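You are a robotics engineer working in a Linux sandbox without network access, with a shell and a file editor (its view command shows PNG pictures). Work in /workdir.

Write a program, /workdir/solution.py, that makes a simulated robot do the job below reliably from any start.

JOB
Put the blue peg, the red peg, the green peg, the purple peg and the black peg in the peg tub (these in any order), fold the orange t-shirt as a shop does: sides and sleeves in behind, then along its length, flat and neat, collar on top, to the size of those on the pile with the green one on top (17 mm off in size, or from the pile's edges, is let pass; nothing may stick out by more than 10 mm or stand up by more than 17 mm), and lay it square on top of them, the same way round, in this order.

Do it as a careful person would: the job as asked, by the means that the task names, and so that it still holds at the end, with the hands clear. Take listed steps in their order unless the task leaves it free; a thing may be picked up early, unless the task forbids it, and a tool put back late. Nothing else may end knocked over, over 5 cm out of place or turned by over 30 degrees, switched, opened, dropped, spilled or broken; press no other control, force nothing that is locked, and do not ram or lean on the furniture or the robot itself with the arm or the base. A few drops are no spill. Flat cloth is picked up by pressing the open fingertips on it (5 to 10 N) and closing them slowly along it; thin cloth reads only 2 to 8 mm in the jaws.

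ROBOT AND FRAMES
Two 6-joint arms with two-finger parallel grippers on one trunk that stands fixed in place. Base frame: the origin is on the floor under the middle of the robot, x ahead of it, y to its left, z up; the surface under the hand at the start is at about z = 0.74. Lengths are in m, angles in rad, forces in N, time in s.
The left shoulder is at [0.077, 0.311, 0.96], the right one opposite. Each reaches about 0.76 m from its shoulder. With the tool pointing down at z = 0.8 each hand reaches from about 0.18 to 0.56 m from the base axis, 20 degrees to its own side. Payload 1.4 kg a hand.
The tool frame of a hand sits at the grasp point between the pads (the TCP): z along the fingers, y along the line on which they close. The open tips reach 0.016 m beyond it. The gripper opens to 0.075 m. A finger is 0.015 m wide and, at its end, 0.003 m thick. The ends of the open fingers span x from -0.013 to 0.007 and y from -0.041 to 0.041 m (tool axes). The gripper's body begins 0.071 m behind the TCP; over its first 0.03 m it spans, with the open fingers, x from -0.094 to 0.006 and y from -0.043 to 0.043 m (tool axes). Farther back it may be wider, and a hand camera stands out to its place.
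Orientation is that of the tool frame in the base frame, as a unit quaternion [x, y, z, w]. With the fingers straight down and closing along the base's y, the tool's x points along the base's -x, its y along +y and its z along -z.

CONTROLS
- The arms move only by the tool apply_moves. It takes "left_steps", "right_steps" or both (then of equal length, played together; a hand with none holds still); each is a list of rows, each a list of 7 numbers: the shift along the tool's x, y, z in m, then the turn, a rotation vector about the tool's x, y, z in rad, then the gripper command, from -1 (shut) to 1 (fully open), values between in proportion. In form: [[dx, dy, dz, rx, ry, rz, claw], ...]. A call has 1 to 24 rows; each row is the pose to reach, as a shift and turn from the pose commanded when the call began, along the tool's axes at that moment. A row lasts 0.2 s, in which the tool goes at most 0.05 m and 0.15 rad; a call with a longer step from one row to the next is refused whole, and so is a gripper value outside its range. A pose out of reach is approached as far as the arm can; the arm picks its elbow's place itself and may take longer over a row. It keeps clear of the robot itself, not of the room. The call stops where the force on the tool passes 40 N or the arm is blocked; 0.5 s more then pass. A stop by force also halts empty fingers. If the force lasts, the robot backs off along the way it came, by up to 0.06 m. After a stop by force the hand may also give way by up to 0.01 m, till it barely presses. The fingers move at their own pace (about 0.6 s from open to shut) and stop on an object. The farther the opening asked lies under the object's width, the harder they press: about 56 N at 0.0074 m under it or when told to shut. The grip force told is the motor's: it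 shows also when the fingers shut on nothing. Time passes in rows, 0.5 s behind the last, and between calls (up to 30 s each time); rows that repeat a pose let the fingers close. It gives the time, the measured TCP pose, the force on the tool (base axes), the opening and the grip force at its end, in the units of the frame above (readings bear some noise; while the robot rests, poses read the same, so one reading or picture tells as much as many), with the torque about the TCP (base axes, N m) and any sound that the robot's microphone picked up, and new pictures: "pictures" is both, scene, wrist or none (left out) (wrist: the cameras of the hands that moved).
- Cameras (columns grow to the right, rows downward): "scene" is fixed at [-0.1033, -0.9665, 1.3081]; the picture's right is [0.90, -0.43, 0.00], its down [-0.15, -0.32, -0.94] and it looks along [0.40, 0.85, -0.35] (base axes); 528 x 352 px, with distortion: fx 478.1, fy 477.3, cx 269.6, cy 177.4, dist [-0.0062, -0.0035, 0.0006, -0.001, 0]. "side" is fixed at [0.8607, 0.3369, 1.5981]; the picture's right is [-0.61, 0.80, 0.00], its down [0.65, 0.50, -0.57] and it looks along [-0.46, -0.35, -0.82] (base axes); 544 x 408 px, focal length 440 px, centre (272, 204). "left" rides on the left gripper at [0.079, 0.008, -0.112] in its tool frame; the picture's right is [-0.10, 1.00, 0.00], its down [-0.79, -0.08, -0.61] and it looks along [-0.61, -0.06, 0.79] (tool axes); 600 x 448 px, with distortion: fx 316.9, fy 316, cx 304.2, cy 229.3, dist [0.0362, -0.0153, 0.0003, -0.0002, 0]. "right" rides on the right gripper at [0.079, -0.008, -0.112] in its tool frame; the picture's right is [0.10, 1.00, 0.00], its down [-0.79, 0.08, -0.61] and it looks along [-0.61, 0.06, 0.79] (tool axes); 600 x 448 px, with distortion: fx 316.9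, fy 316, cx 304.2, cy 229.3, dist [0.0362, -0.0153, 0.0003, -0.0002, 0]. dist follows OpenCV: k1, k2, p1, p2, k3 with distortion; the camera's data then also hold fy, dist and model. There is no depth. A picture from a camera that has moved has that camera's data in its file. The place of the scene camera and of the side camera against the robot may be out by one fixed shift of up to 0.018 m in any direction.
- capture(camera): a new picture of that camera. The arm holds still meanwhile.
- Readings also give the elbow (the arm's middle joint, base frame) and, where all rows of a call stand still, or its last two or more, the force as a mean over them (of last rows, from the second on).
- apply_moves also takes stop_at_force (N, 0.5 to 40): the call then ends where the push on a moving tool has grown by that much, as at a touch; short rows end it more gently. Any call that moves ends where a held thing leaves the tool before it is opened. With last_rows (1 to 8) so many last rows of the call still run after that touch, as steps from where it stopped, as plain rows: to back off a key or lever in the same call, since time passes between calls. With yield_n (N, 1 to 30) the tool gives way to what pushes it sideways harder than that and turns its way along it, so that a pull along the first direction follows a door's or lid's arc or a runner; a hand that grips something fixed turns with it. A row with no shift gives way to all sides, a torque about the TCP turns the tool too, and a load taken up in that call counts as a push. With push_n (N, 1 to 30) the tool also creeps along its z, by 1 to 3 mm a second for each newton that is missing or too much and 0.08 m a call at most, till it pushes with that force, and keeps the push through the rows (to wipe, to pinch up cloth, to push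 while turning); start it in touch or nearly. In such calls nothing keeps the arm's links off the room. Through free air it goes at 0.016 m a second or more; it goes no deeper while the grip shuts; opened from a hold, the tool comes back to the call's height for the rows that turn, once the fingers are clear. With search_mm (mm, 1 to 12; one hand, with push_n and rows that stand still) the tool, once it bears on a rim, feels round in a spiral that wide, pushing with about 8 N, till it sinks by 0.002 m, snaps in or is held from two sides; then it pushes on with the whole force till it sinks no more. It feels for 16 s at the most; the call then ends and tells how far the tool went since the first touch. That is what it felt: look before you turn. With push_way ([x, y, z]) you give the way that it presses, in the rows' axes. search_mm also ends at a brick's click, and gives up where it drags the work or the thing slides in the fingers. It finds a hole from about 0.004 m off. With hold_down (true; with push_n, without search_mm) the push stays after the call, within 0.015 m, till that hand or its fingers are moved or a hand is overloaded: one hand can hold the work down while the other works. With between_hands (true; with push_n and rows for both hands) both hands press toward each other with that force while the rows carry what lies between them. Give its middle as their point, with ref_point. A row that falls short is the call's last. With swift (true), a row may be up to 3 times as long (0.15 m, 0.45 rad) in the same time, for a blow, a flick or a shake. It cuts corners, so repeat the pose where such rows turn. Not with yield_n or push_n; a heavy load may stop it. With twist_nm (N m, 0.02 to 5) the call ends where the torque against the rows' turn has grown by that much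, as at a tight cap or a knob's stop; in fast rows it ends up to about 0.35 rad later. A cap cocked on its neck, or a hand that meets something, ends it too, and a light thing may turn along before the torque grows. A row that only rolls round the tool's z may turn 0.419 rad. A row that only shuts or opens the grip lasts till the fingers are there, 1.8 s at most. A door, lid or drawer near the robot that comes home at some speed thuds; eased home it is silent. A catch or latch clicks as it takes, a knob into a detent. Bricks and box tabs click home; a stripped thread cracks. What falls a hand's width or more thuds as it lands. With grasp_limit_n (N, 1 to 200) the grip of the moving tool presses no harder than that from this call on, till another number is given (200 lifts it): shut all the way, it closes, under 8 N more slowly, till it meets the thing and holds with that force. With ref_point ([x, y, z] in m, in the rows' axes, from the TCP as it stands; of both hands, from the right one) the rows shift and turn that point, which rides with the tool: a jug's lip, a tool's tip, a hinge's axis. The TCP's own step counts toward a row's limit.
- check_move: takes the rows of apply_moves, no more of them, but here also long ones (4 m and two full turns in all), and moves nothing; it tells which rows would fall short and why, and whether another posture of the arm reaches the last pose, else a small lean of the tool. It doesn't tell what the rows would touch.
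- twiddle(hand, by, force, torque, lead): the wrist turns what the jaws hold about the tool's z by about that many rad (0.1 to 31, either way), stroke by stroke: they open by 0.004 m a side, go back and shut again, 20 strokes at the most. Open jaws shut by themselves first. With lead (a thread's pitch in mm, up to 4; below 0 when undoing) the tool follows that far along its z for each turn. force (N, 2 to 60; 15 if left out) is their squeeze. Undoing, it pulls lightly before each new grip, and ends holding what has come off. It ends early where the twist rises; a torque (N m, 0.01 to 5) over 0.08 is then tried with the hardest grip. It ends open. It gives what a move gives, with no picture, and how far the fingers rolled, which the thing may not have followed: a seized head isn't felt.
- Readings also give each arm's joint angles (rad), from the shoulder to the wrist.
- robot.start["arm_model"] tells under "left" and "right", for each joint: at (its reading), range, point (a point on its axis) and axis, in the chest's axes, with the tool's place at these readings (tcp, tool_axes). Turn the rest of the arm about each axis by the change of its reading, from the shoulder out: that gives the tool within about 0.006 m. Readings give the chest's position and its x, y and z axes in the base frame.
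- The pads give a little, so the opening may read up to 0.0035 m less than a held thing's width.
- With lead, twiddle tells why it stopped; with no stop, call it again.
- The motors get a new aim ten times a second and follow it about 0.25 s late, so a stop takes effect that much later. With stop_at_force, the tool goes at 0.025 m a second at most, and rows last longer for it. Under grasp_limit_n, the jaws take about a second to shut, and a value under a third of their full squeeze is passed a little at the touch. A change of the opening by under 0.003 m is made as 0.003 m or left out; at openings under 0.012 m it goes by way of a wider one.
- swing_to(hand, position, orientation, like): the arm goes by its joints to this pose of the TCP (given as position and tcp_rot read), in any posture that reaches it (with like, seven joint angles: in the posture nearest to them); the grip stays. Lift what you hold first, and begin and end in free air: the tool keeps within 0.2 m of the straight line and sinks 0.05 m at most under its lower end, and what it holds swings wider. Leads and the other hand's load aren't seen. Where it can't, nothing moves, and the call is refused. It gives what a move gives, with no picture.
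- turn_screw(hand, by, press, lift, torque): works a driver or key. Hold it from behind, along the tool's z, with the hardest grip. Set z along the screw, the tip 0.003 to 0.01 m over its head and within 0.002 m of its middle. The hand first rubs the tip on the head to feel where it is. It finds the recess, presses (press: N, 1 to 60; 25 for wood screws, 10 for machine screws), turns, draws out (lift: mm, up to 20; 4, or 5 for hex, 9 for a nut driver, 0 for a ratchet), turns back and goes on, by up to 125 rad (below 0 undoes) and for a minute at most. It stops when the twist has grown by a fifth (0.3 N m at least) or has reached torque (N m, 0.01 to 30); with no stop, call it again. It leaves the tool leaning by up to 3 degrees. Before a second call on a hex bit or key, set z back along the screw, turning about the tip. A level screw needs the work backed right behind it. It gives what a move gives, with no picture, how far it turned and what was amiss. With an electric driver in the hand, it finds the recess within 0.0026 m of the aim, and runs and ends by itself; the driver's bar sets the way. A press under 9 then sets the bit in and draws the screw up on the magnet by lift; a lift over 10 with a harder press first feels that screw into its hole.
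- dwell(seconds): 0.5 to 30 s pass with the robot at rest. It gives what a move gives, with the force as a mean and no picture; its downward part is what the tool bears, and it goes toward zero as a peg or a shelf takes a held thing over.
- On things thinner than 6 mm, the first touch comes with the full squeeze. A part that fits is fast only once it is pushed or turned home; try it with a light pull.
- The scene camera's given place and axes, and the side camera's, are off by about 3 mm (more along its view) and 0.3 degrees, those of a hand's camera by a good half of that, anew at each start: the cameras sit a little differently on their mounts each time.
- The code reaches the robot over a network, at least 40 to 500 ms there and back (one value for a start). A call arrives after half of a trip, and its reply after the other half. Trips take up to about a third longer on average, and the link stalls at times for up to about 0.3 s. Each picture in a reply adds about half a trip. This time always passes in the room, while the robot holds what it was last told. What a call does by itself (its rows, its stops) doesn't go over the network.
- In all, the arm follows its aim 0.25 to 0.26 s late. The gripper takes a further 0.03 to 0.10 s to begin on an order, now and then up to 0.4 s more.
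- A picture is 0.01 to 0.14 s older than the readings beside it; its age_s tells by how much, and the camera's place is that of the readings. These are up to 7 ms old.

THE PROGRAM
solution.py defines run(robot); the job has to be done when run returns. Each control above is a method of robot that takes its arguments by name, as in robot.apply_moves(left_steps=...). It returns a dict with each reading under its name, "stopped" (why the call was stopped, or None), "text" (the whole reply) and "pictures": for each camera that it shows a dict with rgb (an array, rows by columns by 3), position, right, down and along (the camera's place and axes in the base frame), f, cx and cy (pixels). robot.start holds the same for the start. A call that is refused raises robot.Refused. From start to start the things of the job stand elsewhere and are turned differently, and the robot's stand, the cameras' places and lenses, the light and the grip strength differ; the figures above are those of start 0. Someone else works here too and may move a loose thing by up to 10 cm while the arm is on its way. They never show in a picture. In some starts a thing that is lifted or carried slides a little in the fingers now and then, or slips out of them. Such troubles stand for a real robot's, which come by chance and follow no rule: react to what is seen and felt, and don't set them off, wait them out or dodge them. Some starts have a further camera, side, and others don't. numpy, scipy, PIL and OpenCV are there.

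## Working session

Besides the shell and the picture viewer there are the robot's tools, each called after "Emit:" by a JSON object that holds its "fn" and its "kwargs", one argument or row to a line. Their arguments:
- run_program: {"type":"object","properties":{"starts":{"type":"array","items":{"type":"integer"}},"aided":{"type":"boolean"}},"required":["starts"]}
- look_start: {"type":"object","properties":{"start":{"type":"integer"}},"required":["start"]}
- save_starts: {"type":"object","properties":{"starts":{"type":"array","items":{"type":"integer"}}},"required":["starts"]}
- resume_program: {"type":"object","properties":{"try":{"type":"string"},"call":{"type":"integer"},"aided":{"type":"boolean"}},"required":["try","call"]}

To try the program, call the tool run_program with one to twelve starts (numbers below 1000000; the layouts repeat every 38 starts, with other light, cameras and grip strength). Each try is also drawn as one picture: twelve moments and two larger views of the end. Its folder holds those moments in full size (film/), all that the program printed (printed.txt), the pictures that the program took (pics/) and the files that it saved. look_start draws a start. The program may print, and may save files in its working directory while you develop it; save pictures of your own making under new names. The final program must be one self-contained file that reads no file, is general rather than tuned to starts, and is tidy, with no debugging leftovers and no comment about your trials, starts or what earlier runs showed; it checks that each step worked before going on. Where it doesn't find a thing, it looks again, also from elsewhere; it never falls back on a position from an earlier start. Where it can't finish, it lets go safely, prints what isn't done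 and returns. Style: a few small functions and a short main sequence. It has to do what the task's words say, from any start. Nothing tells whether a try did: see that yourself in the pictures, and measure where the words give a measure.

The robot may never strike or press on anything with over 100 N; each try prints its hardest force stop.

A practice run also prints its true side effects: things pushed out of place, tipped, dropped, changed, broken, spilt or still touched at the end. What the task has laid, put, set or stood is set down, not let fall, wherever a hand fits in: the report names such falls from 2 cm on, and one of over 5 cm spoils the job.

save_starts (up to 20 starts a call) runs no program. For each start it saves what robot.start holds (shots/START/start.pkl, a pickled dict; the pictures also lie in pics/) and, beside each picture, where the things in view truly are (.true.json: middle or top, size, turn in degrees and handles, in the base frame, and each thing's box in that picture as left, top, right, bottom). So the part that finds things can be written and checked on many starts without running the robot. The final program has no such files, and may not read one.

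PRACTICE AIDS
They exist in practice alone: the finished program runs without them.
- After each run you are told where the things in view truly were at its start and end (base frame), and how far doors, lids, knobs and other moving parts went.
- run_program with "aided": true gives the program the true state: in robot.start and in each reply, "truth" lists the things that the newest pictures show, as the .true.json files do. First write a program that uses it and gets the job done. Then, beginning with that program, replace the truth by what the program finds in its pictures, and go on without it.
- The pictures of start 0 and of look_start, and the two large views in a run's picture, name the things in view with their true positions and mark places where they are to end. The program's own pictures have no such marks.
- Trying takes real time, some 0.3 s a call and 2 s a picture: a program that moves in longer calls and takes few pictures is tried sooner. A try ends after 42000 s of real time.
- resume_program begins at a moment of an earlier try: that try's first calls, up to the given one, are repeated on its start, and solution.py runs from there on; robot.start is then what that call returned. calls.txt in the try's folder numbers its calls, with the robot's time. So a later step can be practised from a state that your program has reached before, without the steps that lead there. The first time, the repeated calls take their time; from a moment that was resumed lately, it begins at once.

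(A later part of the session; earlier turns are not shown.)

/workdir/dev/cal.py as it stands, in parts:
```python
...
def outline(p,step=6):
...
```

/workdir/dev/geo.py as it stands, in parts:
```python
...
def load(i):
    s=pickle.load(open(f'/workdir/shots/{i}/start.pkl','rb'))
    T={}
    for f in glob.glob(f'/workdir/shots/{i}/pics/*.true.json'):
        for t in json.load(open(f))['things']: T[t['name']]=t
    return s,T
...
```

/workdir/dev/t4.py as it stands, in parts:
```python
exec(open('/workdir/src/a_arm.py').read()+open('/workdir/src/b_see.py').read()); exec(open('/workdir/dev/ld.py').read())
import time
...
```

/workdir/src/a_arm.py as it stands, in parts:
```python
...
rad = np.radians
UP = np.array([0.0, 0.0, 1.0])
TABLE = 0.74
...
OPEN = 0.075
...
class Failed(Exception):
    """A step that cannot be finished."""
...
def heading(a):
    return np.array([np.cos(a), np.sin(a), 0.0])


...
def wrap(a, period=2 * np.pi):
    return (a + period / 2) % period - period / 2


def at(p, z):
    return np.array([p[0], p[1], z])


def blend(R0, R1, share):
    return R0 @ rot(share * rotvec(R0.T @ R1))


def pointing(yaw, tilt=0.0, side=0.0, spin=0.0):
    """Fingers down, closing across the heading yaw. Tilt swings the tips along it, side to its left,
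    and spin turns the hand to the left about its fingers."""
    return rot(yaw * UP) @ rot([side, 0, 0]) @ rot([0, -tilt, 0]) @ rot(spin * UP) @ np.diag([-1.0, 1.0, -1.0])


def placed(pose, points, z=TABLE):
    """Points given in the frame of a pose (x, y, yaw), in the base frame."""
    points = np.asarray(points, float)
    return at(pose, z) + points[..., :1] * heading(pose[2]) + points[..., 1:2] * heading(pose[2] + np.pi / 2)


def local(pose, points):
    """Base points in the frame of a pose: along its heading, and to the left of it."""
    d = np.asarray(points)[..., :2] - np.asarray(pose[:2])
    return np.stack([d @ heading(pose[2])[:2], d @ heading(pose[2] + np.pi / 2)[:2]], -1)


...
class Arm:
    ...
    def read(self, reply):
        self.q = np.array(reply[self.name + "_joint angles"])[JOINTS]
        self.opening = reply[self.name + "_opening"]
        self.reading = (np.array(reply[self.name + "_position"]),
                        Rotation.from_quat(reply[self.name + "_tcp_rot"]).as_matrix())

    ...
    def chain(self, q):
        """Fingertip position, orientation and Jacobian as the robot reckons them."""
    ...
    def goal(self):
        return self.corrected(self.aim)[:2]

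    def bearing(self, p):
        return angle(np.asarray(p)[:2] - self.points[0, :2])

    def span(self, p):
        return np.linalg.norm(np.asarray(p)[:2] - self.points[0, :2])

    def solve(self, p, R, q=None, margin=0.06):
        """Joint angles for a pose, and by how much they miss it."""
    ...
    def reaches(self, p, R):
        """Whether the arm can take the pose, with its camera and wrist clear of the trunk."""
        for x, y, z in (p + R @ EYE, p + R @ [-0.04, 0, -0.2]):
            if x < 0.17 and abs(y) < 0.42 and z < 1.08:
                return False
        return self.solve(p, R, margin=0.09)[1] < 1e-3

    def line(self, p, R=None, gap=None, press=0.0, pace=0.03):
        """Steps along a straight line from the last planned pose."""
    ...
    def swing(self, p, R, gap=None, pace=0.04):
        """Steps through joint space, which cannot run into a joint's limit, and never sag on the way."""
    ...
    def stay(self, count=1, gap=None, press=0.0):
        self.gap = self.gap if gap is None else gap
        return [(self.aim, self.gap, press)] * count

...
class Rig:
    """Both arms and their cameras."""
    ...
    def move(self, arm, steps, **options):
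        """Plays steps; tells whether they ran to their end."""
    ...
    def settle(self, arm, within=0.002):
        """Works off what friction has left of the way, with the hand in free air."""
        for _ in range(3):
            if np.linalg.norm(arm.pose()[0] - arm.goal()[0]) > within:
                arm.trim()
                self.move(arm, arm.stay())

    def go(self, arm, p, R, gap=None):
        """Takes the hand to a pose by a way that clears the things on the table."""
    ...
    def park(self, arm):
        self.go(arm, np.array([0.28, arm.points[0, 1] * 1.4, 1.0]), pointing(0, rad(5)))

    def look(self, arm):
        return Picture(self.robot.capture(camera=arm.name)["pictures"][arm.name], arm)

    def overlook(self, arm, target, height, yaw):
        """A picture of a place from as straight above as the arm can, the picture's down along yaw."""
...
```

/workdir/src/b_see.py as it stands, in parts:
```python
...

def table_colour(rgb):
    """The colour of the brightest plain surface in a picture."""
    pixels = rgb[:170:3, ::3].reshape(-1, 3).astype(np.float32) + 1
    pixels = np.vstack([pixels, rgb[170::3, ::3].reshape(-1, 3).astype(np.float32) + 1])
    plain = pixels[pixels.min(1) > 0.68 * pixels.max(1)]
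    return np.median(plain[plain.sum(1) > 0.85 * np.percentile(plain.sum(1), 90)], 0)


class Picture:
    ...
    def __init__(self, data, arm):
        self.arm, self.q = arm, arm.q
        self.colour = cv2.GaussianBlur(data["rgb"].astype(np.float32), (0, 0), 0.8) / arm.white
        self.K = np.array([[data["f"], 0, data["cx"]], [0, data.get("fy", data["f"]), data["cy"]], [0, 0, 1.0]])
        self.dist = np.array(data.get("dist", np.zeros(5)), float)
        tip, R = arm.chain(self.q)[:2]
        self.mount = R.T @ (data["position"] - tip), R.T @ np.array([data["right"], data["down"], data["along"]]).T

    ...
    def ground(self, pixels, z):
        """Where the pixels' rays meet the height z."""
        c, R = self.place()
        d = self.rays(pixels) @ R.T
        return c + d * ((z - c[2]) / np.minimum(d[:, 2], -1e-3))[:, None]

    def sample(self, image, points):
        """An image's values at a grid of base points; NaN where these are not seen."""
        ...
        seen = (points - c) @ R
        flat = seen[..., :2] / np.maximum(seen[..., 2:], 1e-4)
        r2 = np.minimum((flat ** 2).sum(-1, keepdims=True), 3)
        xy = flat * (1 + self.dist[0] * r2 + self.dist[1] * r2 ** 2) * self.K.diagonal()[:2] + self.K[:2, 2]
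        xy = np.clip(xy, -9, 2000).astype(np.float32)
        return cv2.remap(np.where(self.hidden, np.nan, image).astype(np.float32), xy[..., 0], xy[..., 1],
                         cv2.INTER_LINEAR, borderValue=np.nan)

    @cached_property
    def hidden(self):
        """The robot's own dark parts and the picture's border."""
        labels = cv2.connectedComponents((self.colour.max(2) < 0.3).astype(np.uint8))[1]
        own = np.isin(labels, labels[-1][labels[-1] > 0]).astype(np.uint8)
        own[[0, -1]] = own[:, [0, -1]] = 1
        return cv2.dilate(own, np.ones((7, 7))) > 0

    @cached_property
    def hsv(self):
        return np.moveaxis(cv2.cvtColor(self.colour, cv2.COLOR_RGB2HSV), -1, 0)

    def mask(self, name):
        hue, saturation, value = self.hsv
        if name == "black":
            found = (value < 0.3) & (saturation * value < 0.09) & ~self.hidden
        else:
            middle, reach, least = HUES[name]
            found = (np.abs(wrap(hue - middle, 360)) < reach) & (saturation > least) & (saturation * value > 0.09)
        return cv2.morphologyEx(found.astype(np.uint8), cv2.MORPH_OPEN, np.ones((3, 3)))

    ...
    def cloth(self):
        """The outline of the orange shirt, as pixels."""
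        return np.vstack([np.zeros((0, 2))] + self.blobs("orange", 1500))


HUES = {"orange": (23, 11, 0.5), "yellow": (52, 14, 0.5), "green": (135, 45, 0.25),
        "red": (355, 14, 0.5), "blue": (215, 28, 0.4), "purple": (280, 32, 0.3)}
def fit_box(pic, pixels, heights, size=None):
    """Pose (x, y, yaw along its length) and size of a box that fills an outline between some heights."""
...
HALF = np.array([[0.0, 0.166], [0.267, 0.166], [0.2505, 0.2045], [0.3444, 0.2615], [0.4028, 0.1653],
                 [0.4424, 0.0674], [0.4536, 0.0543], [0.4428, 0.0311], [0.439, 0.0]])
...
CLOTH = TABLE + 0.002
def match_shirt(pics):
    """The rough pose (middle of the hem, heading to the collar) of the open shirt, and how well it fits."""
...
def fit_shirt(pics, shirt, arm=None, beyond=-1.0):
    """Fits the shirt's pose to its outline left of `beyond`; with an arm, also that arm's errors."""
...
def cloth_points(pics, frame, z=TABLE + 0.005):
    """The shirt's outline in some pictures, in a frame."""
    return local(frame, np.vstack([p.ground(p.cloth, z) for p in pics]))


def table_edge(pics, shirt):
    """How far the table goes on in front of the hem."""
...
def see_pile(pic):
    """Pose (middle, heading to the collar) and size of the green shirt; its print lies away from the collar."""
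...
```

View /workdir/dev/a.png

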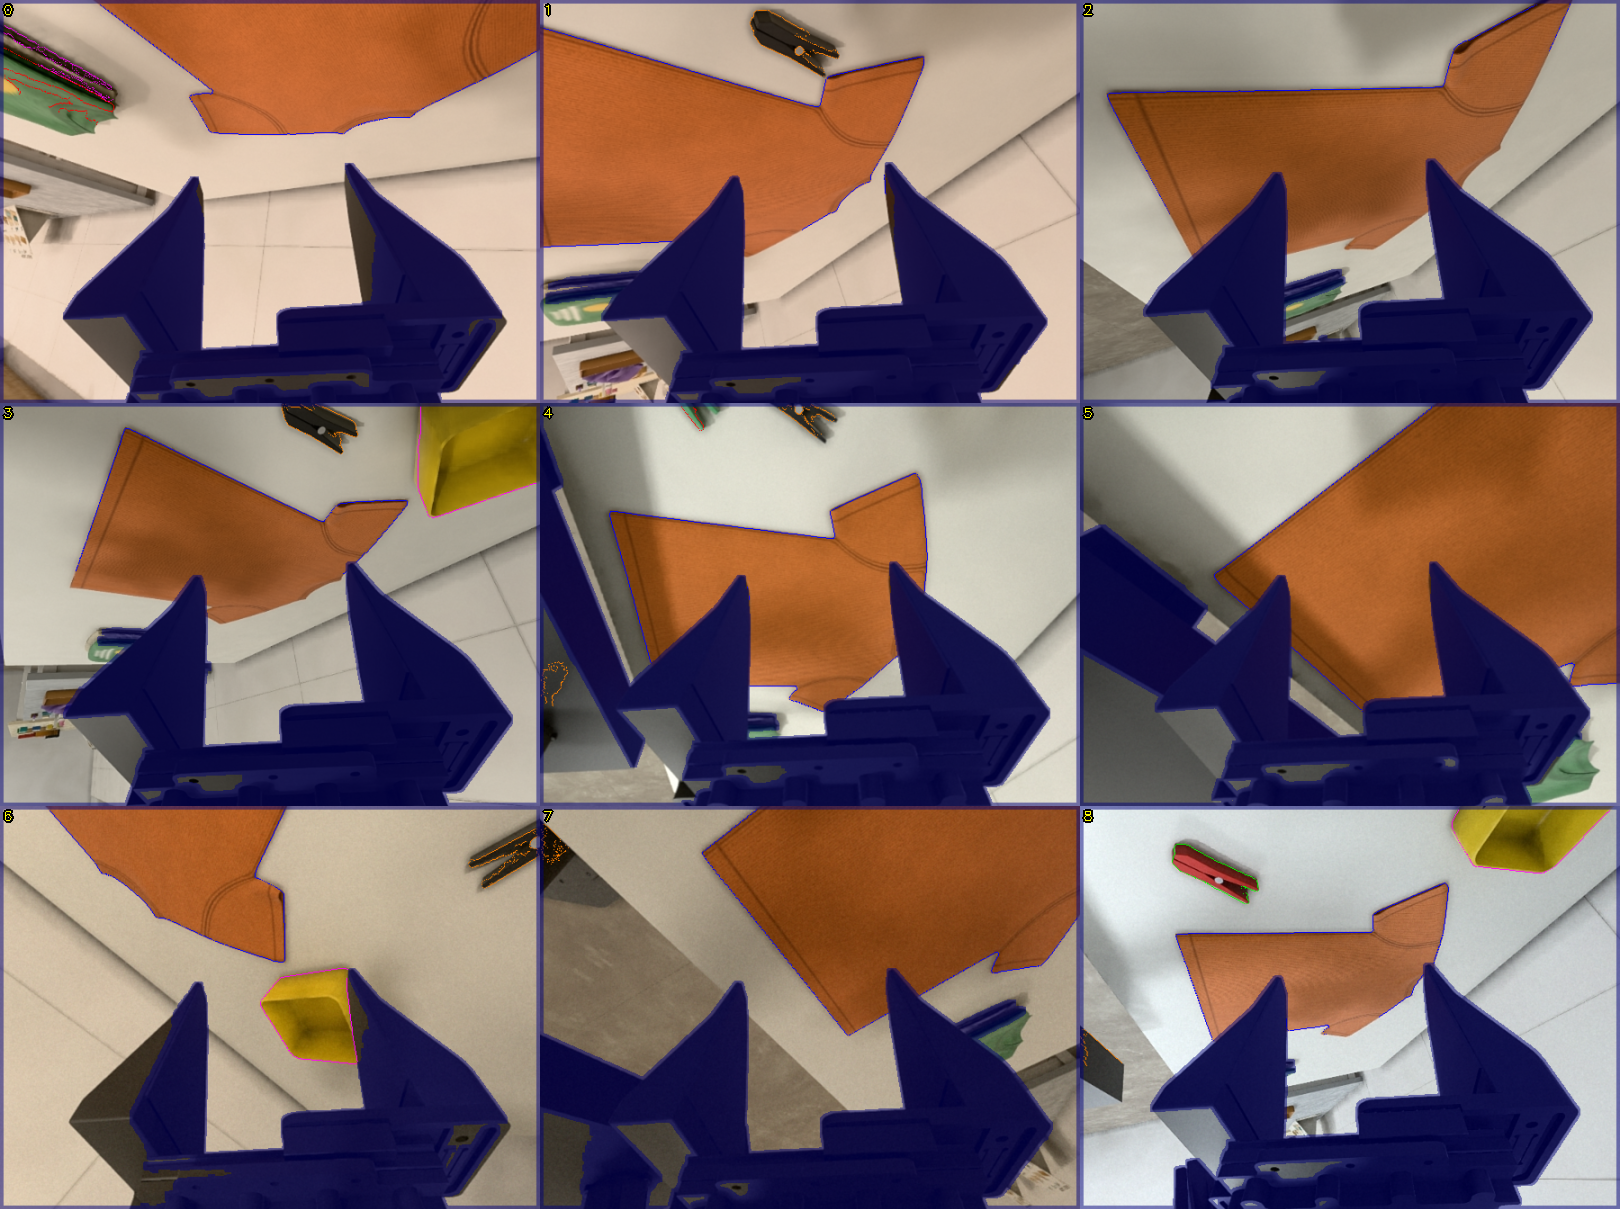

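```bash
cd /workdir && python3 - <<'E'
import re
s=open('src/b_see.py').read()
s=s.replace('''def table_colour(rgb):
    """The colour of the brightest plain surface in a picture."""
    pixels = rgb[:170:3, ::3].reshape(-1, 3).astype(np.float32) + 1
    pixels = np.vstack([pixels, rgb[170::3, ::3].reshape(-1, 3).astype(np.float32) + 1])
    plain = pixels[pixels.min(1) > 0.68 * pixels.max(1)]
    return np.median(plain[plain.sum(1) > 0.85 * np.percentile(plain.sum(1), 90)], 0)
''','''def table_colour(rgb, known=None):
    """The colour of the bright plain surfaces in a picture, or the known one if it shows few of them."""
    pixels = rgb[::3, ::3].reshape(-1, 3).astype(np.float32) + 1
    plain = pixels[(pixels.min(1) > 0.66 * pixels.max(1)) & (pixels.mean(1) > (60 if known is None else 0.6 * known.mean()))]
    if known is not None and len(plain) < 0.1 * len(pixels):
        return known
    return np.median(plain[plain.sum(1) > 0.85 * np.percentile(plain.sum(1), 90)], 0)
''')
s=s.replace("(0, 0), 0.8) / arm.white","(0, 0), 0.8) / table_colour(data[\"rgb\"], arm.white)")
s=s.replace("labels = cv2.connectedComponents((self.colour.max(2) < 0.3).astype(np.uint8))[1]","labels = cv2.connectedComponents(self.dark.astype(np.uint8))[1]")
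s=s.replace('''    @cached_property
    def hidden(self):''','''    @cached_property
    def dark(self):
        _, saturation, value = self.hsv
        return (value < 0.2) | ((value < 0.38) & (saturation < 0.45))

    @cached_property
    def hidden(self):''')
s=s.replace("found = (value < 0.3) & (saturation * value < 0.09) & ~self.hidden","found = self.dark & (saturation < 0.6) & ~self.hidden")
s=s.replace('"green": (135, 45, 0.25)','"green": (135, 45, 0.2)')
open('src/b_see.py','w').write(s)
E
cat > src/c_cloth.py <<'E'


# ---------------------------------------------------------------- the shirt

P = dict(gap=0.028, out=0.004, dip=4, press=4.0, follow=0.0, lay=15, hem_c=0.010, tip_c=0.006, peak=0.7, shut="rows",
         hem_line=0.089, tip_line=0.092, hem_u=0.02, lgap=0.04, ldip=8, lpeak=0.11, llay=15, lend=0.415, pgap=0.06, ptilt=25, pout=0.01)


def find_shirt(rig):
    """Finds the open shirt and calibrates the right arm on its outline."""
    arm, pics = rig.right, []
    for place, yaw in (((0.42, -0.25), 90), ((0.45, -0.25), -70), ((0.45, 0.0), 70), ((0.55, -0.5), -90)):
        pics.append(rig.overlook(arm, place, 0.4, rad(yaw)))
        shirt, score = match_shirt(pics)
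        if score > 0.55 and len(pics) > 1:
            break
    if score < 0.45:
        raise Failed("the orange t-shirt was not found")
    for place, height, yaw in (((0.0, -0.12), 0.3, -80), ((0.32, -0.22), 0.2, -10), ((0.36, 0.15), 0.28, 30),
                               ((0.02, 0.14), 0.18, 70)):
        pics.append(rig.overlook(arm, placed(shirt, place), height, rad(yaw)))
    shirt, error = fit_shirt(pics, shirt, arm)
    edge = table_edge(pics, shirt)
    note(rig, "found", shirt, "err", error, "edge", edge, "offs", np.degrees(arm.errors[:6]), arm.errors[6:9], arm.errors[12:])
    return shirt, edge


def find_pile(rig, shirt):
    """The pose and size of the pile's top shirt."""
    arm = rig.right
    for place in ((0.17, -0.4), (0.35, -0.42), (0.0, -0.42), (0.17, -0.6)):
        seen = see_pile(rig.overlook(arm, placed(shirt, place), 0.42, rad(-90)))
        if seen:
            pile, size = see_pile(rig.overlook(arm, seen[0], 0.42, seen[0][2] - np.pi / 2)) or seen
            note(rig, "pile", pile, size, "first", *seen)
            return pile, size
    raise Failed("the pile with the green t-shirt was not found")


def upright(arm, p, yaw, side=0.0, spin=0.0, tilt=0):
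    """The hand's orientation nearest to a wanted tilt with which it reaches a place and the air above it."""
    for t in sorted(range(-25, 61 if spin else 51, 5), key=lambda t: abs(t - tilt - 1)):
        R = pointing(yaw, rad(t), side, spin)
        if arm.reaches(p, R) and arm.reaches(p + 0.02 * UP - 0.03 * R[:, 2], R):
            return R
    raise Failed(f"the place {np.round(p[:2], 2)} is out of reach")


def touch(rig, arm, p, R, gap, press):
    """Sets the open fingertips down and presses them on."""
    if np.linalg.norm(arm.goal()[0] - p) > 0.09:
        rig.go(arm, p + 0.012 * UP - 0.04 * R[:, 2], R, gap)
    rig.move(arm, arm.line(p + 0.012 * UP, R, gap, pace=0.02))
    rig.settle(arm)
    rig.move(arm, arm.line(p, pace=0.007) + arm.stay(press=press))
    note(rig, "touch", arm=arm, snap=True)


def pinch(rig, arm, edge, inward, R, gap, out):
    """Pinches an edge up: one fingertip goes on the table beside it, the other on the cloth."""
    across = R[:, 1] * np.sign(R[:, 1] @ inward)
    start = at(edge, TABLE + 0.001) - out * inward + gap / 2 * across
    end = at(start + P["follow"] * (gap / 2 - 0.002) * across, TABLE + 0.001)
    touch(rig, arm, start, R, gap, P["press"])
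    steps = []
    if P["shut"] == "rows":
        widths = np.linspace(gap, 0.013, int((gap - 0.013) / 0.007) + 2)[1:]
        for i, width in enumerate([*widths, 0, 0, 0]):
            steps += arm.line(end + (start - end) * width / gap, gap=width, press=P["press"] * (1 - 0.1 * (i % 2)))
        rig.move(arm, steps)
    elif P["shut"] == "ease":
        widths = np.linspace(gap, 0.013, int((gap - 0.013) / 0.007) + 2)[1:]
        for i, (width, press) in enumerate([(w, P["press"]) for w in widths] + [(0, P["press"]), (0, 1), (0, 0), (0, -2)]):
            steps += arm.line(end + (start - end) * width / gap, gap=width, press=press * (1 - 0.1 * (i % 2)))
        rig.move(arm, steps)
    elif P["shut"] == "one":
        rig.move(arm, arm.line(end, gap=0.0, press=P["press"]))
    elif P["shut"] == "limit":
        rig.move(arm, arm.line(end, gap=0.0, press=P["press"]), grasp_limit_n=40)
    note(rig, "shut", arm=arm, snap=True)
    return arm.opening > 0.001


def outermost(pic, guess, outward, z=CLOTH, within=0.07):
    """The point of the shirt's outline near a guess that lies farthest out."""
    points = pic.ground(pic.cloth, z)
    points = points[np.linalg.norm(points[:, :2] - guess[:2], axis=1) < within]
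    if len(points) < 10:
        raise Failed("the shirt's edge is not where it should be")
    return points[np.argsort(points @ outward)[-3:]].mean(0)


def hover(rig, arm, p, R):
    """A picture from just above a place that the hand is going to touch."""
    rig.go(arm, p + 0.02 * UP - 0.045 * R[:, 2], R, OPEN)
    return rig.look(arm)


def bring_near(rig, shirt, edge):
    """Slides the open shirt toward the robot till both sleeves are within reach."""
    arm = rig.right
    room = min(edge - 0.012, shirt[0] - 0.235)

    def far(shift):
        return max(arm.span(placed(shirt, (0.34, v)) + shift) for v in (-0.25, 0.25))

    ways = [d * heading(np.pi + a) for d in np.arange(0, 0.2, 0.01) for a in rad(np.arange(-20, 61, 10))]
    ways = [w for w in ways if -w[0] <= max(room, 0)]
    shift = min(ways, key=lambda w: max(far(w), 0.625) + 0.15 * np.linalg.norm(w) + 0.15 * abs(w[1]))
    note(rig, "pull", shift, "far", far(0), far(shift))
    if np.linalg.norm(shift) < 0.015:
        return shirt
    p = placed(shirt, (0.235, 0), CLOTH) + 0.15 * shift / np.linalg.norm(shift)
    R = upright(arm, p + shift, shirt[2])
    touch(rig, arm, p, R, OPEN, 3.0)
    rig.move(arm, arm.line(p + shift, press=3.0, pace=0.012) + arm.stay(press=2.5) + arm.line(p + shift + 0.02 * UP))
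    pics = [rig.overlook(arm, placed(shirt, (0.22, v)) + shift, 0.4, rad(yaw)) for v, yaw in ((0.05, 90), (-0.05, -80))]
    shirt = fit_shirt(pics, shirt + shift)[0]
    note(rig, "pulled", shirt, pics=pics)
    return shirt


def fold_corner(rig, shirt, side, corner, outward, shift, line, slack, height):
    """Lays a corner of the shirt over a fold line that runs along it."""
    arm = rig.right
    inward = -side * heading(shirt[2] + np.pi / 2)
    guess = placed(shirt, corner * [1, side], CLOTH)
    R = upright(arm, guess + shift * heading(shirt[2]), shirt[2], side * rad(-P["dip"]))
    for attempt in range(2):
        seen = outermost(hover(rig, arm, guess, R), guess, heading(shirt[2] + side * outward))
        note(rig, "corner off", local(shirt, seen) - corner * [1, side])
        if pinch(rig, arm, seen + shift * heading(shirt[2]), inward, R, P["gap"], P["out"]):
            break
    else:
        raise Failed("a corner of the shirt could not be pinched")
    start = arm.goal()[0]
    held = corner[1] + P["out"] - P["gap"] / 2 * (1 + P["follow"])
    end = placed(shirt, (corner[0] + shift, side * (2 * line - held + slack)), TABLE + height)
    R1 = upright(arm, end, shirt[2], side * rad(P["lay"]))
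    steps = []
    for a in np.linspace(0, np.pi, int(np.linalg.norm(end - start) / 0.015) + 2)[1:]:
        share = 0.3 * (1 - np.cos(a)) + 0.4 * a / np.pi
        steps += arm.line(start + share * (end - start) + P["peak"] * (held - line) * np.sin(a) * UP, blend(R, R1, share))
    done = rig.move(arm, steps)
    note(rig, "laid", done, arm=arm, snap=True)
    rig.move(arm, arm.line(end + 0.004 * inward, gap=0.02) + arm.line(end + 0.008 * inward)
             + arm.line(end + 0.025 * inward + 0.006 * UP, pace=0.01) + arm.line(end + 0.03 * inward + 0.04 * UP))
    return done


def widths(pics, shirt, side):
    """How far the outline lies from the middle line on one side, at some distances from the hem."""
    points = cloth_points(pics, shirt) * [1, side]
    near = [points[(np.abs(points[:, 0] - u) < 0.025) & (points[:, 1] > 0.03), 1] for u in (0.04, 0.13, 0.22, 0.31, 0.39)]
    return np.array([np.median(v) if len(v) else np.nan for v in near])


def fold_sides(rig, shirt):
    arm = rig.right
    for side in (-1, 1):
        fold_corner(rig, shirt, side, HALF[0], rad(135), P["hem_u"], P["hem_line"], P["hem_c"], 0.012)
        fold_corner(rig, shirt, side, HALF[3], rad(76), -0.003, P["tip_line"], P["tip_c"], 0.012 if side < 0 else 0.02)
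        pics = [rig.overlook(arm, placed(shirt, (0.22, 0)), 0.38, shirt[2] + np.pi / 2)]
        if side < 0:
            pics.append(rig.overlook(arm, placed(shirt, (0.22, 0.13)), 0.38, shirt[2] + np.pi / 2))
            new = fit_shirt(pics, shirt, beyond=-0.04)[0]
            note(rig, "moved", new - shirt)
            shirt = new
        note(rig, "widths", widths(pics, shirt, -1), widths(pics, shirt, 1), pics=pics[:1])
    a, b = widths(pics, shirt, -1), widths(pics, shirt, 1)
    ok = np.isfinite(a + b)
    slope, middle = np.polyfit(np.array([0.04, 0.13, 0.22, 0.31, 0.39])[ok], ((b - a) / 2)[ok], 1)
    points = cloth_points(pics, shirt)
    hem = np.median(points[(points[:, 0] < 0.04) & (np.abs(points[:, 1]) < 0.06), 0])
    return np.r_[placed(shirt, (hem, middle))[:2], shirt[2] + slope]


def fold_length(rig, strip):
    """Lays the hem on the shoulders."""
    arm = rig.right
    ahead = heading(strip[2])
    guess = placed(strip, (0, 0))
    R = upright(arm, guess + 0.015 * ahead, strip[2], spin=np.pi / 2, tilt=P["ldip"]) 
    for attempt in range(2):
        seen = outermost(hover(rig, arm, guess, R), guess, -ahead, within=0.03)
        if pinch(rig, arm, placed(strip, (local(strip, seen)[0], 0)), ahead, R, P["lgap"], 0.004):
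            break
    else:
        raise Failed("the hem could not be pinched")
    start = arm.goal()[0]
    end = placed(strip, (P["lend"] - 0.012, 0), TABLE + 0.025)
    R1 = upright(arm, end, strip[2], spin=np.pi / 2, tilt=-P["llay"])
    steps = []
    for a in np.linspace(0, np.pi, 22)[1:]:
        share = 0.3 * (1 - np.cos(a)) + 0.4 * a / np.pi
        p = start + share * (end - start) + P["lpeak"] * np.sin(a) * UP
        steps += arm.line(p, upright(arm, p, strip[2], spin=np.pi / 2, tilt=P["ldip"] - share * (P["ldip"] + P["llay"])))
    done = rig.move(arm, steps[:10])
    note(rig, "half", done, arm=arm, snap=True)
    done = done and rig.move(arm, steps[10:])
    note(rig, "laid", done, arm=arm, snap=True)
    end = arm.goal()[0]
    rig.move(arm, arm.line(end + 0.004 * ahead, gap=0.025) + arm.line(end + 0.008 * ahead)
             + arm.line(end + 0.025 * ahead + 0.006 * UP, pace=0.01) + arm.line(end + 0.025 * ahead + 0.05 * UP))
    return see_packet(rig, np.r_[placed(strip, (0.33, 0))[:2], strip[2]], TABLE)


def see_packet(rig, guess, z):
    pic = rig.overlook(rig.right, guess, 0.36, guess[2] + (np.pi / 2 if z == TABLE else -np.pi / 2))
    pose, size, error = fit_box(pic, pic.cloth[::2], z + np.array([0.004, 0.014]))
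    pose[2] = guess[2] + wrap(pose[2] - guess[2], np.pi)
    note(rig, "packet", pose, size, error, pics=[pic])
    return pose, size


def lay_on_pile(rig, packet, size, pile):
    """Lifts the folded shirt by its fold, turns it over in the air and draws it onto the pile."""
    arm = rig.right
    ahead = heading(packet[2])
    guess = placed(packet, (-size[0] / 2, 0))
    R = upright(arm, guess + 0.015 * ahead, packet[2], spin=np.pi / 2, tilt=P["ptilt"])
    seen = outermost(hover(rig, arm, guess, R), guess, -ahead, TABLE + 0.008, 0.03)
    if not pinch(rig, arm, placed(packet, (local(packet, seen)[0], 0)), ahead, R, P["pgap"], P["pout"]):
        raise Failed("the folded shirt could not be pinched")
    start, hang = arm.goal()[0], size[0] - 0.015
    top = at(start + 0.1 * ahead, TABLE + hang + 0.075)
    done = rig.move(arm, arm.line(start + 0.04 * UP, pace=0.015) + arm.line(top, upright(arm, top, packet[2], spin=np.pi / 2, tilt=15), pace=0.025))
    note(rig, "lifted", done, arm=arm, snap=True)
    end = placed(pile, (-0.229 / 2 + 0.012, 0), TABLE + 0.042 + 0.012)
    for beyond in np.arange(0.03, -0.08, -0.01):
        over = at(end + (hang + beyond) * heading(pile[2]), top[2])
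        try:
            R = upright(arm, over, pile[2], spin=-np.pi / 2, tilt=20)
            break
        except Failed:
            pass
    done = rig.move(arm, arm.swing(over, R, pace=0.022) + arm.stay(2))
    note(rig, "over", beyond, done, arm=arm, snap=True)
    R1 = upright(arm, end, pile[2], spin=-np.pi / 2, tilt=50)
    low = at(over, end[2] + hang - 0.025)
    steps = arm.line(low, pace=0.02)
    for share in np.linspace(0, 1, 16)[1:]:
        p = low + share * (end - low)
        steps += arm.line(at(p, end[2] + (low[2] - end[2]) * (1 - share) ** 1.15), blend(R, R1, share))
    done = rig.move(arm, steps)
    rig.settle(arm)
    note(rig, "down", done, arm=arm, snap=True)
    back = -heading(pile[2])
    rig.move(arm, arm.line(end + 0.002 * back, gap=0.035) + arm.line(end + 0.004 * back) + arm.line(end + 0.045 * back + 0.008 * UP, pace=0.012))
    see_packet(rig, pile, TABLE + 0.042)
E
cat > dev/harness.py <<'E'


# ---------------------------------------------------------------- development harness
import os, pickle, time, traceback
np.set_printoptions(precision=4, suppress=True, linewidth=200)
T0 = time.time()
def say(*a):
    with open('dev.txt', 'a') as f:
        print('[%5.1f|%4.0f]' % (Spy.t, time.time() - T0), *[round(float(x), 4) if isinstance(x, (float, np.floating)) else x for x in a], file=f)
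class Spy:
    t = 0.0
    def __init__(s, robot):
        s.r = robot; s.start = robot.start; s.Refused = robot.Refused; s.n = 0; s.log = []; s.truth = robot.start.get('truth'); s.last = robot.start
    def __getattr__(s, name):
        f = getattr(s.r, name)
        def call(**kw):
            r = f(**kw); s.n += 1
            Spy.t = r.get('t', Spy.t); s.truth = r.get('truth', s.truth)
            if 'left_opening' in r: s.last = r
            if r.get('stopped'): say('STOPPED', s.n, r['stopped'][:70])
            s.log.append((name, dict(kw), {k: v for k, v in r.items() if k not in ('pictures', 'text')}))
            return r
        return call
def start_no():
    import re
    m = re.search(r'start(\d+)', os.getcwd()); return int(m.group(1)) if m else 0
SNAP = [0]
def ortho(pic, z=0.745, x=(0.12, 0.84), y=(-0.9, 0.15), res=0.0015):
    X, Y = np.meshgrid(np.arange(x[1], x[0], -res), np.arange(y[1], y[0], -res), indexing='ij')
    G = np.stack([X, Y, np.full(X.shape, z)], -1)
    return np.nan_to_num(np.dstack([pic.sample(pic.colour[..., k], G) for k in (2, 1, 0)]) * 215).clip(0, 255).astype(np.uint8)
def keep(im, tag):
    SNAP[0] += 1; cv2.imwrite('s%02d_%s.jpg' % (SNAP[0], tag), im, [1, 93])
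def note(rig, tag, *a, arm=None, snap=False, pics=()):
    r = rig.robot
    if arm:
        p, R = arm.pose(); g, G = arm.goal(); h = arm.name
        a += ('err', ((p - g) * 1000).round(1), 'tilt %.0f' % np.degrees(np.arccos(-R[2, 2])), 'Fz', r.last[h + '_contact_force'][2], 'open', arm.opening, 'grip', r.last[h + '_gripper_force'])
    if pics and r.truth:
        a += tuple('top %.3f' % t['top_z'] for t in r.truth if 'orange' in t['name'])
    say('#%d' % r.n, tag, *a)
    if snap: keep(r.capture(camera=arm.name)['pictures'][arm.name]['rgb'][..., ::-1], tag)
    for p in pics: keep((p.colour[..., ::-1] * 215).clip(0, 255).astype(np.uint8), tag)
def run(robot):
    spy = Spy(robot)
    try:
        experiment(spy)
    except Exception:
        say(traceback.format_exc()[-700:]); print(traceback.format_exc()[-200:])
    finally:
        pickle.dump((robot.start, spy.log), open('log.pkl', 'wb'))
E
cat > dev/x2.py <<'E'

V = {
    6: {}, 13: dict(shut='one'), 26: dict(shut='ease', lpeak=0.07), 16: dict(shut='limit', ptilt=45, pgap=0.05),
    22: dict(follow=1.0, lpeak=0.15), 12: dict(dip=0, out=-0.004, gap=0.034, lay=0, ptilt=10), 27: dict(press=1.5, lay=30, llay=30),
    10: dict(gap=0.04, out=0.008, follow=1.0, lgap=0.05, ptilt=45),
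    9: {}, 34: dict(shut='ease'), 24: dict(follow=1.0), 17: dict(shut='one', dip=8),
}
def experiment(robot):
    P.update(V.get(start_no() % 38, {})); say(V.get(start_no() % 38))
    rig = Rig(robot)
    rig.park(rig.left)
    shirt, edge = find_shirt(rig)
    pile, size = find_pile(rig, shirt)
    rig.park(rig.right)
    for place, h, yaw in (((0.33, 0.12), 0.4, -90), ((0.5, 0.15), 0.4, -80), (placed(shirt, (0.05, 0.17)), 0.25, -60), ((0.4, 0.25), 0.35, 70)):
        rig.overlook(rig.left, place, h, rad(yaw))
    rig.park(rig.left)
    shirt = bring_near(rig, shirt, edge)
    strip = fold_sides(rig, shirt)
    packet, size = fold_length(rig, strip)
    lay_on_pile(rig, packet, size, pile)
E
cat > dev/fake.py <<'E'
"""Kinematic stand-in for the robot, to catch slips in the code before a real try."""
import sys, pickle, json, glob, os, numpy as np
from scipy.spatial.transform import Rotation
src=open('/workdir/solution.py').read(); G={}; exec(compile(src,'solution.py','exec'),G); cv2=G['cv2']
class Fake:
    class Refused(Exception): pass
    def __init__(s,n):
        s.start=pickle.load(open(f'/workdir/shots/{n%38}/start.pkl','rb')); T={}
        for f in glob.glob(f'/workdir/shots/{n%38}/pics/*.true.json'):
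            for t in json.load(open(f))['things']: T[t['name']]=t
        s.T=T; c=np.array(T['orange t-shirt']['own_corners'])[:,:2]; v=(c[1]-c[0])+(c[2]-c[3]); s.sh=np.r_[(c[0]+c[1])/2,G['angle'](v)-np.pi/2]
        s.edge=s.sh[0]-0.085; s.pile=np.r_[s.sh[:2]+[0.18,-0.43],0.1]; s.shape=G['OUTLINE'].copy(); s.holds=0; s.shut=False; s.peg=None
        s.arms={h:G['Arm'](s.start,h) for h in('left','right')}; s.r={k:v for k,v in s.start.items() if k!='pictures'}
        s.loc={h:G['Picture'](s.start['pictures'][h],s.arms[h]).mount for h in s.arms}; s.hand={h:G['Picture'](s.start['pictures'][h],s.arms[h]).hidden for h in s.arms}
    def apply_moves(s,**kw):
        for h,a in s.arms.items():
            rows=kw.get(h+'_steps')
            if rows is None: continue
            assert 1<=len(rows)<=24; p0,R0=a.command; last=np.zeros(3),np.eye(3)
            for r in rows:
                d,R=np.array(r[:3]),G['rot'](r[3:6]); assert np.linalg.norm(d-last[0])<=0.05 and np.linalg.norm(G['rotvec'](last[1].T@R))<=0.15 and -1<=r[6]<=1; last=d,R
                p,R=p0+R0@d,R0@R; old=a.goal()[0]; a.aim,m=a.solve(p+R@G['TIP'],R,a.aim,0.0); tip=a.goal()[0]
                if m>0.012: print('miss',h,p,round(m,4))
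                if h=='right':
                    if r[6]==1 and tip[2]<0.745 and old[2]<0.745: s.sh[:2]+=(tip-old)[:2]
                    if s.shut and r[6]>-1: s.released()
                    s.shut=r[6]==-1
                else:
                    if r[6]==-1 and not s.peg and tip[2]<0.77: s.peg=min([n for n in s.T if 'tub' not in n and 'peg' in n],key=lambda n:np.linalg.norm(np.array(s.T[n]['centre'])-tip)); s.T.pop(s.peg)
                    if r[6]>-1: s.peg=None
            a.command=p,R; q=np.zeros(7); a.q=a.aim; q[G['JOINTS']]=a.aim-(G['RIG'].__dict__[h].trail*G['DEAD_BAND']+G['RIG'].__dict__[h].bias)
            s.r.update({h+'_joint angles':list(q),h+'_position':list(p),h+'_tcp_rot':list(Rotation.from_matrix(R).as_quat()),h+'_opening':max(0.021 if h=='left' else 0.004,(r[6]+1)*0.0375)}); n=len(rows)
            a.q=q[G['JOINTS']]
        s.r['t']+=0.2*n+0.8
        return dict(s.r)
    def released(s):
        s.holds+=1
        if s.holds==2: s.shape[:,1]=np.maximum(s.shape[:,1],-0.093)
        if s.holds==4: s.shape[:,1]=np.minimum(s.shape[:,1],0.093)
        if s.holds==5: s.shape[:,0]=np.maximum(s.shape[:,0],0.22)
        if s.holds==6: s.sh=np.r_[G['placed'](s.pile,(-0.335,0))[:2],s.pile[2]]
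    def capture(s,camera):
        d=dict(s.start['pictures'][camera]); a=s.arms[camera]; tip,R=a.chain(a.q)[:2]; c,C=tip+R@s.loc[camera][0],R@s.loc[camera][1]
        d.update(position=c,right=C[:,0],down=C[:,1],along=C[:,2]); pic=G['Picture'](d,a)
        im=np.zeros((448,600,3),np.uint8); im[:]=(110,100,90)
        def poly(pts,col):
            L=(pts-c)@C
            if L[:,2].max()<0.03: return
            pts=np.vstack([np.linspace(p,q,30) for p,q in zip(pts,np.roll(pts,-1,0))]); L=(pts-c)@C; L=L[L[:,2]>0.02]; f=L[:,:2]/L[:,2:]; r2=np.minimum((f**2).sum(1,keepdims=True),2)
            uv=f*(1+pic.dist[0]*r2+pic.dist[1]*r2**2)*pic.K.diagonal()[:2]+pic.K[:2,2]
            cv2.fillPoly(im,[np.int32(np.clip(uv,-9000,9000)*8)],col,cv2.LINE_AA,3)
        B=np.array([[-.5,-.5],[.5,-.5],[.5,.5],[-.5,.5]]); pl=G['placed']
        poly(pl((s.edge+0.4,-0.2,0),B*[0.8,1.6]),(210,205,195)); poly(pl(s.pile,B*[0.22,0.18],0.772),(80,150,90)); poly(pl(s.pile,B*[0.04,0.05]-[0.04,0],0.78),(220,190,80))
        poly(pl(s.sh,s.shape,0.742 if s.holds<6 else 0.79),(200,100,40))
        for n,t in s.T.items():
            if 'tub' in n:
                for z in np.linspace(0.74,0.8,12): poly(pl((*t['top'][:2],np.radians(t['yaw'])),B*0.122,z),(190,165,20))
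            elif 'peg' in n:
                for z in (0.741,0.748,0.755): poly(pl((*t['centre'][:2],np.radians(t['yaw'])),B*[0.076,0.024],z),dict(blue=(30,70,170),red=(170,30,35),green=(20,120,60),purple=(110,50,150),black=(30,30,30))[n.split()[0]])
        im[s.hand[camera]&(np.arange(448)>170)[:,None]&(np.abs(np.arange(600)-300)<270)]=20; d['rgb']=im
        return {'pictures':{camera:d},'stopped':None}
init=G['Rig'].__init__
def hook(self,robot): init(self,robot); G['RIG']=self
G['Rig'].__init__=hook
P0=dict(G.get('P',{}))
for n in map(int,sys.argv[1:]):
    G.get('P',{}).update(P0)
    d=f'/tmp/fake_start{n}'; os.system(f'rm -rf {d}; mkdir -p {d}'); os.chdir(d); f=Fake(n); G['run'](f); print(n,'t',round(f.r['t']))
E
cat > build.sh <<'E'
cat src/a_arm.py src/b_see.py src/c_cloth.py dev/harness.py dev/$1.py > solution.py
E
sh build.sh x2; time python3 dev/fake.py 6; cat /tmp/fake_start6/dev.txt | cut -c1-220
```

```text
e 57, in capture
    for z in np.linspace(0.74,0.8,12): poly(pl((*t['top'][:2],np.radians(t['yaw'])),B*0.122,z),(190,165,20))
                                                 ~^^^^^^^
KeyError: 'top'

6 t 6
[  0.0|   0] {}
[  6.0|   0] n find_shirt
    pics.append(rig.overlook(arm, place, 0.4, rad(yaw)))
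                ~~~~~~~~~~~~^^^^^^^^^^^^^^^^^^^^^^^^^^^
  File "solution.py", line 277, in overlook
    return self.look(arm)
           ~~~~~~~~~^^^^^
  File "solution.py", line 267, in look
    return Picture(self.robot.capture(camera=arm.name)["pictures"][arm.name], arm)
                   ~~~~~~~~~~~~~~~~~~^^^^^^^^^^^^^^^^^
  File "solution.py", line 756, in call
    r = f(**kw); s.n += 1
  File "/workdir/dev/fake.py", line 57, in capture
    for z in np.linspace(0.74,0.8,12): poly(pl((*t['top'][:2],np.radians(t['yaw'])),B*0.122,z),(190,165,20))
                                                 ~^^^^^^^
KeyError: 'top'

real	0m0.462s
user	0m0.592s
sys	0m0.058s
```

```bash
cd /workdir && sed -i "s/(\*t\['top'\]\[:2\]/(*t.get('top',t.get('centre'))[:2]/" dev/fake.py && time python3 dev/fake.py 6; cat /tmp/fake_start6/dev.txt | cut -c1-220; wc -l solution.py src/*
```

```text
6 t 168
[  0.0|   0] {}
[ 25.2|   1] #14 found [ 0.1972 -0.2796 -0.0159] err 0.1194 edge 0.085 offs [ 0.0279  0.0359  0.0407  0.0105 -0.034   0.0191] [-0.0002  0.0003  0.0003] [ 0.     -0.     -0.0008]
[ 35.0|   1] #19 pile [ 0.3764 -0.7077  0.1006] [0.2179 0.1762] first [ 0.3764 -0.7077  0.101 ] [0.2179 0.1763]
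[ 54.0|   1] #29 pull [-0.  0.  0.] far 0.5494 0.5494
[ 56.2|   1] #31 corner off [0.0003 0.0008]
[ 59.0|   2] #33 touch err [ 0.7  0.7 -3. ] tilt 4 Fz -0.4 open 0.028 grip 0.1
[ 61.0|   2] #35 shut err [ 0.7  0.6 -2.7] tilt 4 Fz -0.4 open 0.004 grip 0.1
[ 63.6|   2] #37 laid True err [-0. -0. -0.] tilt 21 Fz -0.4 open 0.004 grip 0.1
[ 69.8|   2] #41 corner off [-0.0006  0.0004]
[ 72.6|   2] #43 touch err [-10.7   4.5 -16.3] tilt 13 Fz -0.4 open 0.028 grip 0.1
[ 74.6|   2] #45 shut err [ -9.6   4.  -14.7] tilt 14 Fz -0.4 open 0.004 grip 0.1
[ 79.8|   2] #47 laid True err [-0. -0. -0.] tilt 16 Fz -0.4 open 0.004 grip 0.1
[ 87.0|   2] #53 moved [-0.      0.      0.0008]
[ 87.0|   2] #53 widths [0.093  0.093  0.0931 0.0931 0.093 ] [0.1655 0.1651 0.165  0.2351 0.1748]
[ 90.6|   2] #55 corner off [-0.     -0.0005]
[ 93.4|   2] #57 touch err [ 5.8  0.6 -6.6] tilt 14 Fz -0.4 open 0.028 grip 0.1
[ 95.4|   2] #59 shut err [ 5.2  0.5 -6. ] tilt 14 Fz -0.4 open 0.004 grip 0.1
[ 98.0|   2] #61 laid True err [-0.  0. -0.] tilt 21 Fz -0.4 open 0.004 grip 0.1
[104.4|   2] #65 corner off [ 0.0003 -0.0008]
[107.2|   2] #67 touch err [-12.6  -5.7 -18.3] tilt 18 Fz -0.4 open 0.028 grip 0.1
[109.2|   2] #69 shut err [-11.3  -5.1 -16.5] tilt 18 Fz -0.4 open 0.004 grip 0.1
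[114.4|   2] #71 laid True err [-0.  0. -0.] tilt 16 Fz -0.4 open 0.004 grip 0.1
[120.8|   2] #75 widths [0.093  0.0929 0.0931 0.0931 0.0929] [0.0927 0.0927 0.0926 0.0923 0.0919]
[126.6|   2] #79 touch err [-0.6  2.3 -2. ] tilt 5 Fz -0.4 open 0.04 grip 0.1
[128.8|   2] #81 shut err [-0.7  2.3 -2.1] tilt 5 Fz -0.4 open 0.004 grip 0.1
[131.6|   2] #83 half True err [-206.9    3.4   96.9] tilt 0 Fz -0.4 open 0.004 grip 0.1
[134.6|   2] #85 laid True err [-0. -0. -0.] tilt 5 Fz -0.4 open 0.004 grip 0.1
[138.6|   3] #89 packet [ 0.5268 -0.285  -0.0158] [0.2151 0.1805] 0.0002
[144.8|   3] #93 touch err [-18.4   0.1 -13.1] tilt 21 Fz -0.4 open 0.06 grip 0.1
[147.6|   3] #95 shut err [-16.6   0.1 -11.6] tilt 21 Fz -0.4 open 0.004 grip 0.1
[151.2|   3] #97 lifted True err [-0. -0. -0.] tilt 25 Fz -0.4 open 0.004 grip 0.1
[159.4|   3] #100 over -0.0 True err [-0.  0. -0.] tilt 60 Fz -0.4 open 0.004 grip 0.1
[163.8|   3] #102 down True err [ 0.  0. -0.] tilt 50 Fz -0.4 open 0.004 grip 0.1
[168.0|   3] #106 packet [ 0.3713 -0.7074  0.1   ] [0.2178 0.1804] 0.0002
  811 solution.py
  277 src/a_arm.py
  212 src/b_see.py
  250 src/c_cloth.py
 1550 total
real	0m3.464s
user	0m4.100s
sys	0m0.060s
```

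```bash
cd /workdir && python3 - <<'E'
s=open('src/c_cloth.py').read()
a=s.index("    for beyond in np.arange(0.03"); b=s.index("    done = rig.move(arm, arm.swing(over")
s=s[:a]+'''    ways = [(beyond, share, tilt) for beyond in np.arange(0.03, -0.1, -0.015) for share in (0, 0.33, 0.67, 1) for tilt in (30, 45, 60, 75, 85)]
    for beyond, share, tilt in sorted(ways, key=lambda w: -w[0] + 0.02 * w[1] + 0.0001 * w[2]):
        over = at(end + (hang + beyond - 0.03 * np.sin(rad(tilt))) * heading(pile[2]), top[2])
        R = pointing(pile[2] + share * wrap(arm.bearing(over) - pile[2]), rad(tilt), spin=-np.pi / 2)
        if arm.reaches(over, R):
            break
    note(rig, "way", beyond, share, tilt)
'''+s[b:]
s=s.replace("R1 = upright(arm, end, pile[2], spin=-np.pi / 2, tilt=50)","R1 = upright(arm, end, pile[2], spin=-np.pi / 2, tilt=55)")
open('src/c_cloth.py','w').write(s)
E
sh build.sh x2; time python3 dev/fake.py 6 13 26 16 22 12 27 10 9 34 24 17; grep -h -E "way|pull |Error|Failed" /tmp/fake_start{6,13,26,16,22,12,27,10,9,34,24,17}/dev.txt | cut -c1-150
```

```text
6 t 168
13 t 161
26 t 170
16 t 162
22 t 168
12 t 170
27 t 167
10 t 169
 end, pile[2], spin=-np.pi / 2, tilt=55)
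  File "solution.py", line 535, in upright
    raise Failed(f"the place {np.round(p[:2], 2)} is out of reach")
Failed: the place [ 0.46 -0.77] is out of reach

9 t 184
34 t 192
24 t 189
 end, pile[2], spin=-np.pi / 2, tilt=55)
  File "solution.py", line 535, in upright
    raise Failed(f"the place {np.round(p[:2], 2)} is out of reach")
Failed: the place [ 0.38 -0.79] is out of reach

17 t 176
[ 54.0|   2] #29 pull [-0.  0.  0.] far 0.5494 0.5494
[151.2|   3] #98 way 0.03 0 60
[ 54.0|   5] #29 pull [-0.  0.  0.] far 0.5572 0.5572
[144.4|   6] #98 way 0.03 0 60
[ 53.8|   7] #29 pull [-0.  0.  0.] far 0.5536 0.5536
[152.0|   9] #98 way 0.03 0 75
[ 53.6|  10] #29 pull [-0.  0.  0.] far 0.5746 0.5746
[144.2|  12] #98 way 0.03 0 60
[ 54.6|  13] #29 pull [-0.  0.  0.] far 0.5823 0.5823
[151.6|  15] #98 way 0.03 0 45
[ 54.6|  16] #29 pull [-0.  0.  0.] far 0.5779 0.5779
[153.0|  17] #98 way 0.03 0 45
[ 54.0|  19] #29 pull [-0.  0.  0.] far 0.5774 0.5774
[150.8|  20] #98 way 0.03 0 45
[ 53.2|  22] #29 pull [-0.  0.  0.] far 0.6182 0.6182
[151.0|  24] #98 way 0.03 0 60
[ 53.4|  26] #29 pull [-0.0658  0.0239  0.    ] far 0.7185 0.6488
[173.8|  28] #108 way 0.03 0.67 85
    raise Failed(f"the place {np.round(p[:2], 2)} is out of reach")
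Failed: the place [ 0.46 -0.77] is out of reach
[ 52.8|  29] #29 pull [-0.07   -0.1212  0.    ] far 0.7671 0.6469
[173.0|  31] #108 way 0.03 0 60
[ 52.0|  33] #29 pull [-0.0693 -0.04    0.    ] far 0.719 0.6409
[169.6|  35] #108 way 0.03 0 85
[ 54.6|  37] #29 pull [-0.05  0.    0.  ] far 0.6647 0.6196
[165.4|  38] #108 way 0.03 0.33 85
    raise Failed(f"the place {np.round(p[:2], 2)} is out of reach")
Failed: the place [ 0.38 -0.79] is out of reach
real	0m38.911s
user	0m44.517s
sys	0m0.545s
```

```bash
cd /workdir && python3 - <<'E'
s=open('src/c_cloth.py').read()
s=s.replace("    R1 = upright(arm, end, pile[2], spin=-np.pi / 2, tilt=55)\n",'''    for share in np.linspace(0, 1, 11):
        try:
            R1 = upright(arm, end, pile[2] + share * wrap(arm.bearing(end) - pile[2]), spin=-np.pi / 2, tilt=55)
            break
        except Failed:
            pass
    note(rig, "end skew", share * np.degrees(wrap(arm.bearing(end) - pile[2])))
''')
open('src/c_cloth.py','w').write(s)
E
sh build.sh x2; python3 dev/fake.py 9 17; grep -h -E "way|skew|Error|Failed" /tmp/fake_start{9,17}/dev.txt | cut -c1-150
```

```text
9 t 193
17 t 185
[173.8|   4] #108 way 0.03 0.67 85
[184.2|   4] #111 end skew -5.5096
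[165.4|   7] #108 way 0.03 0.33 85
[176.0|   7] #111 end skew -6.2153
```

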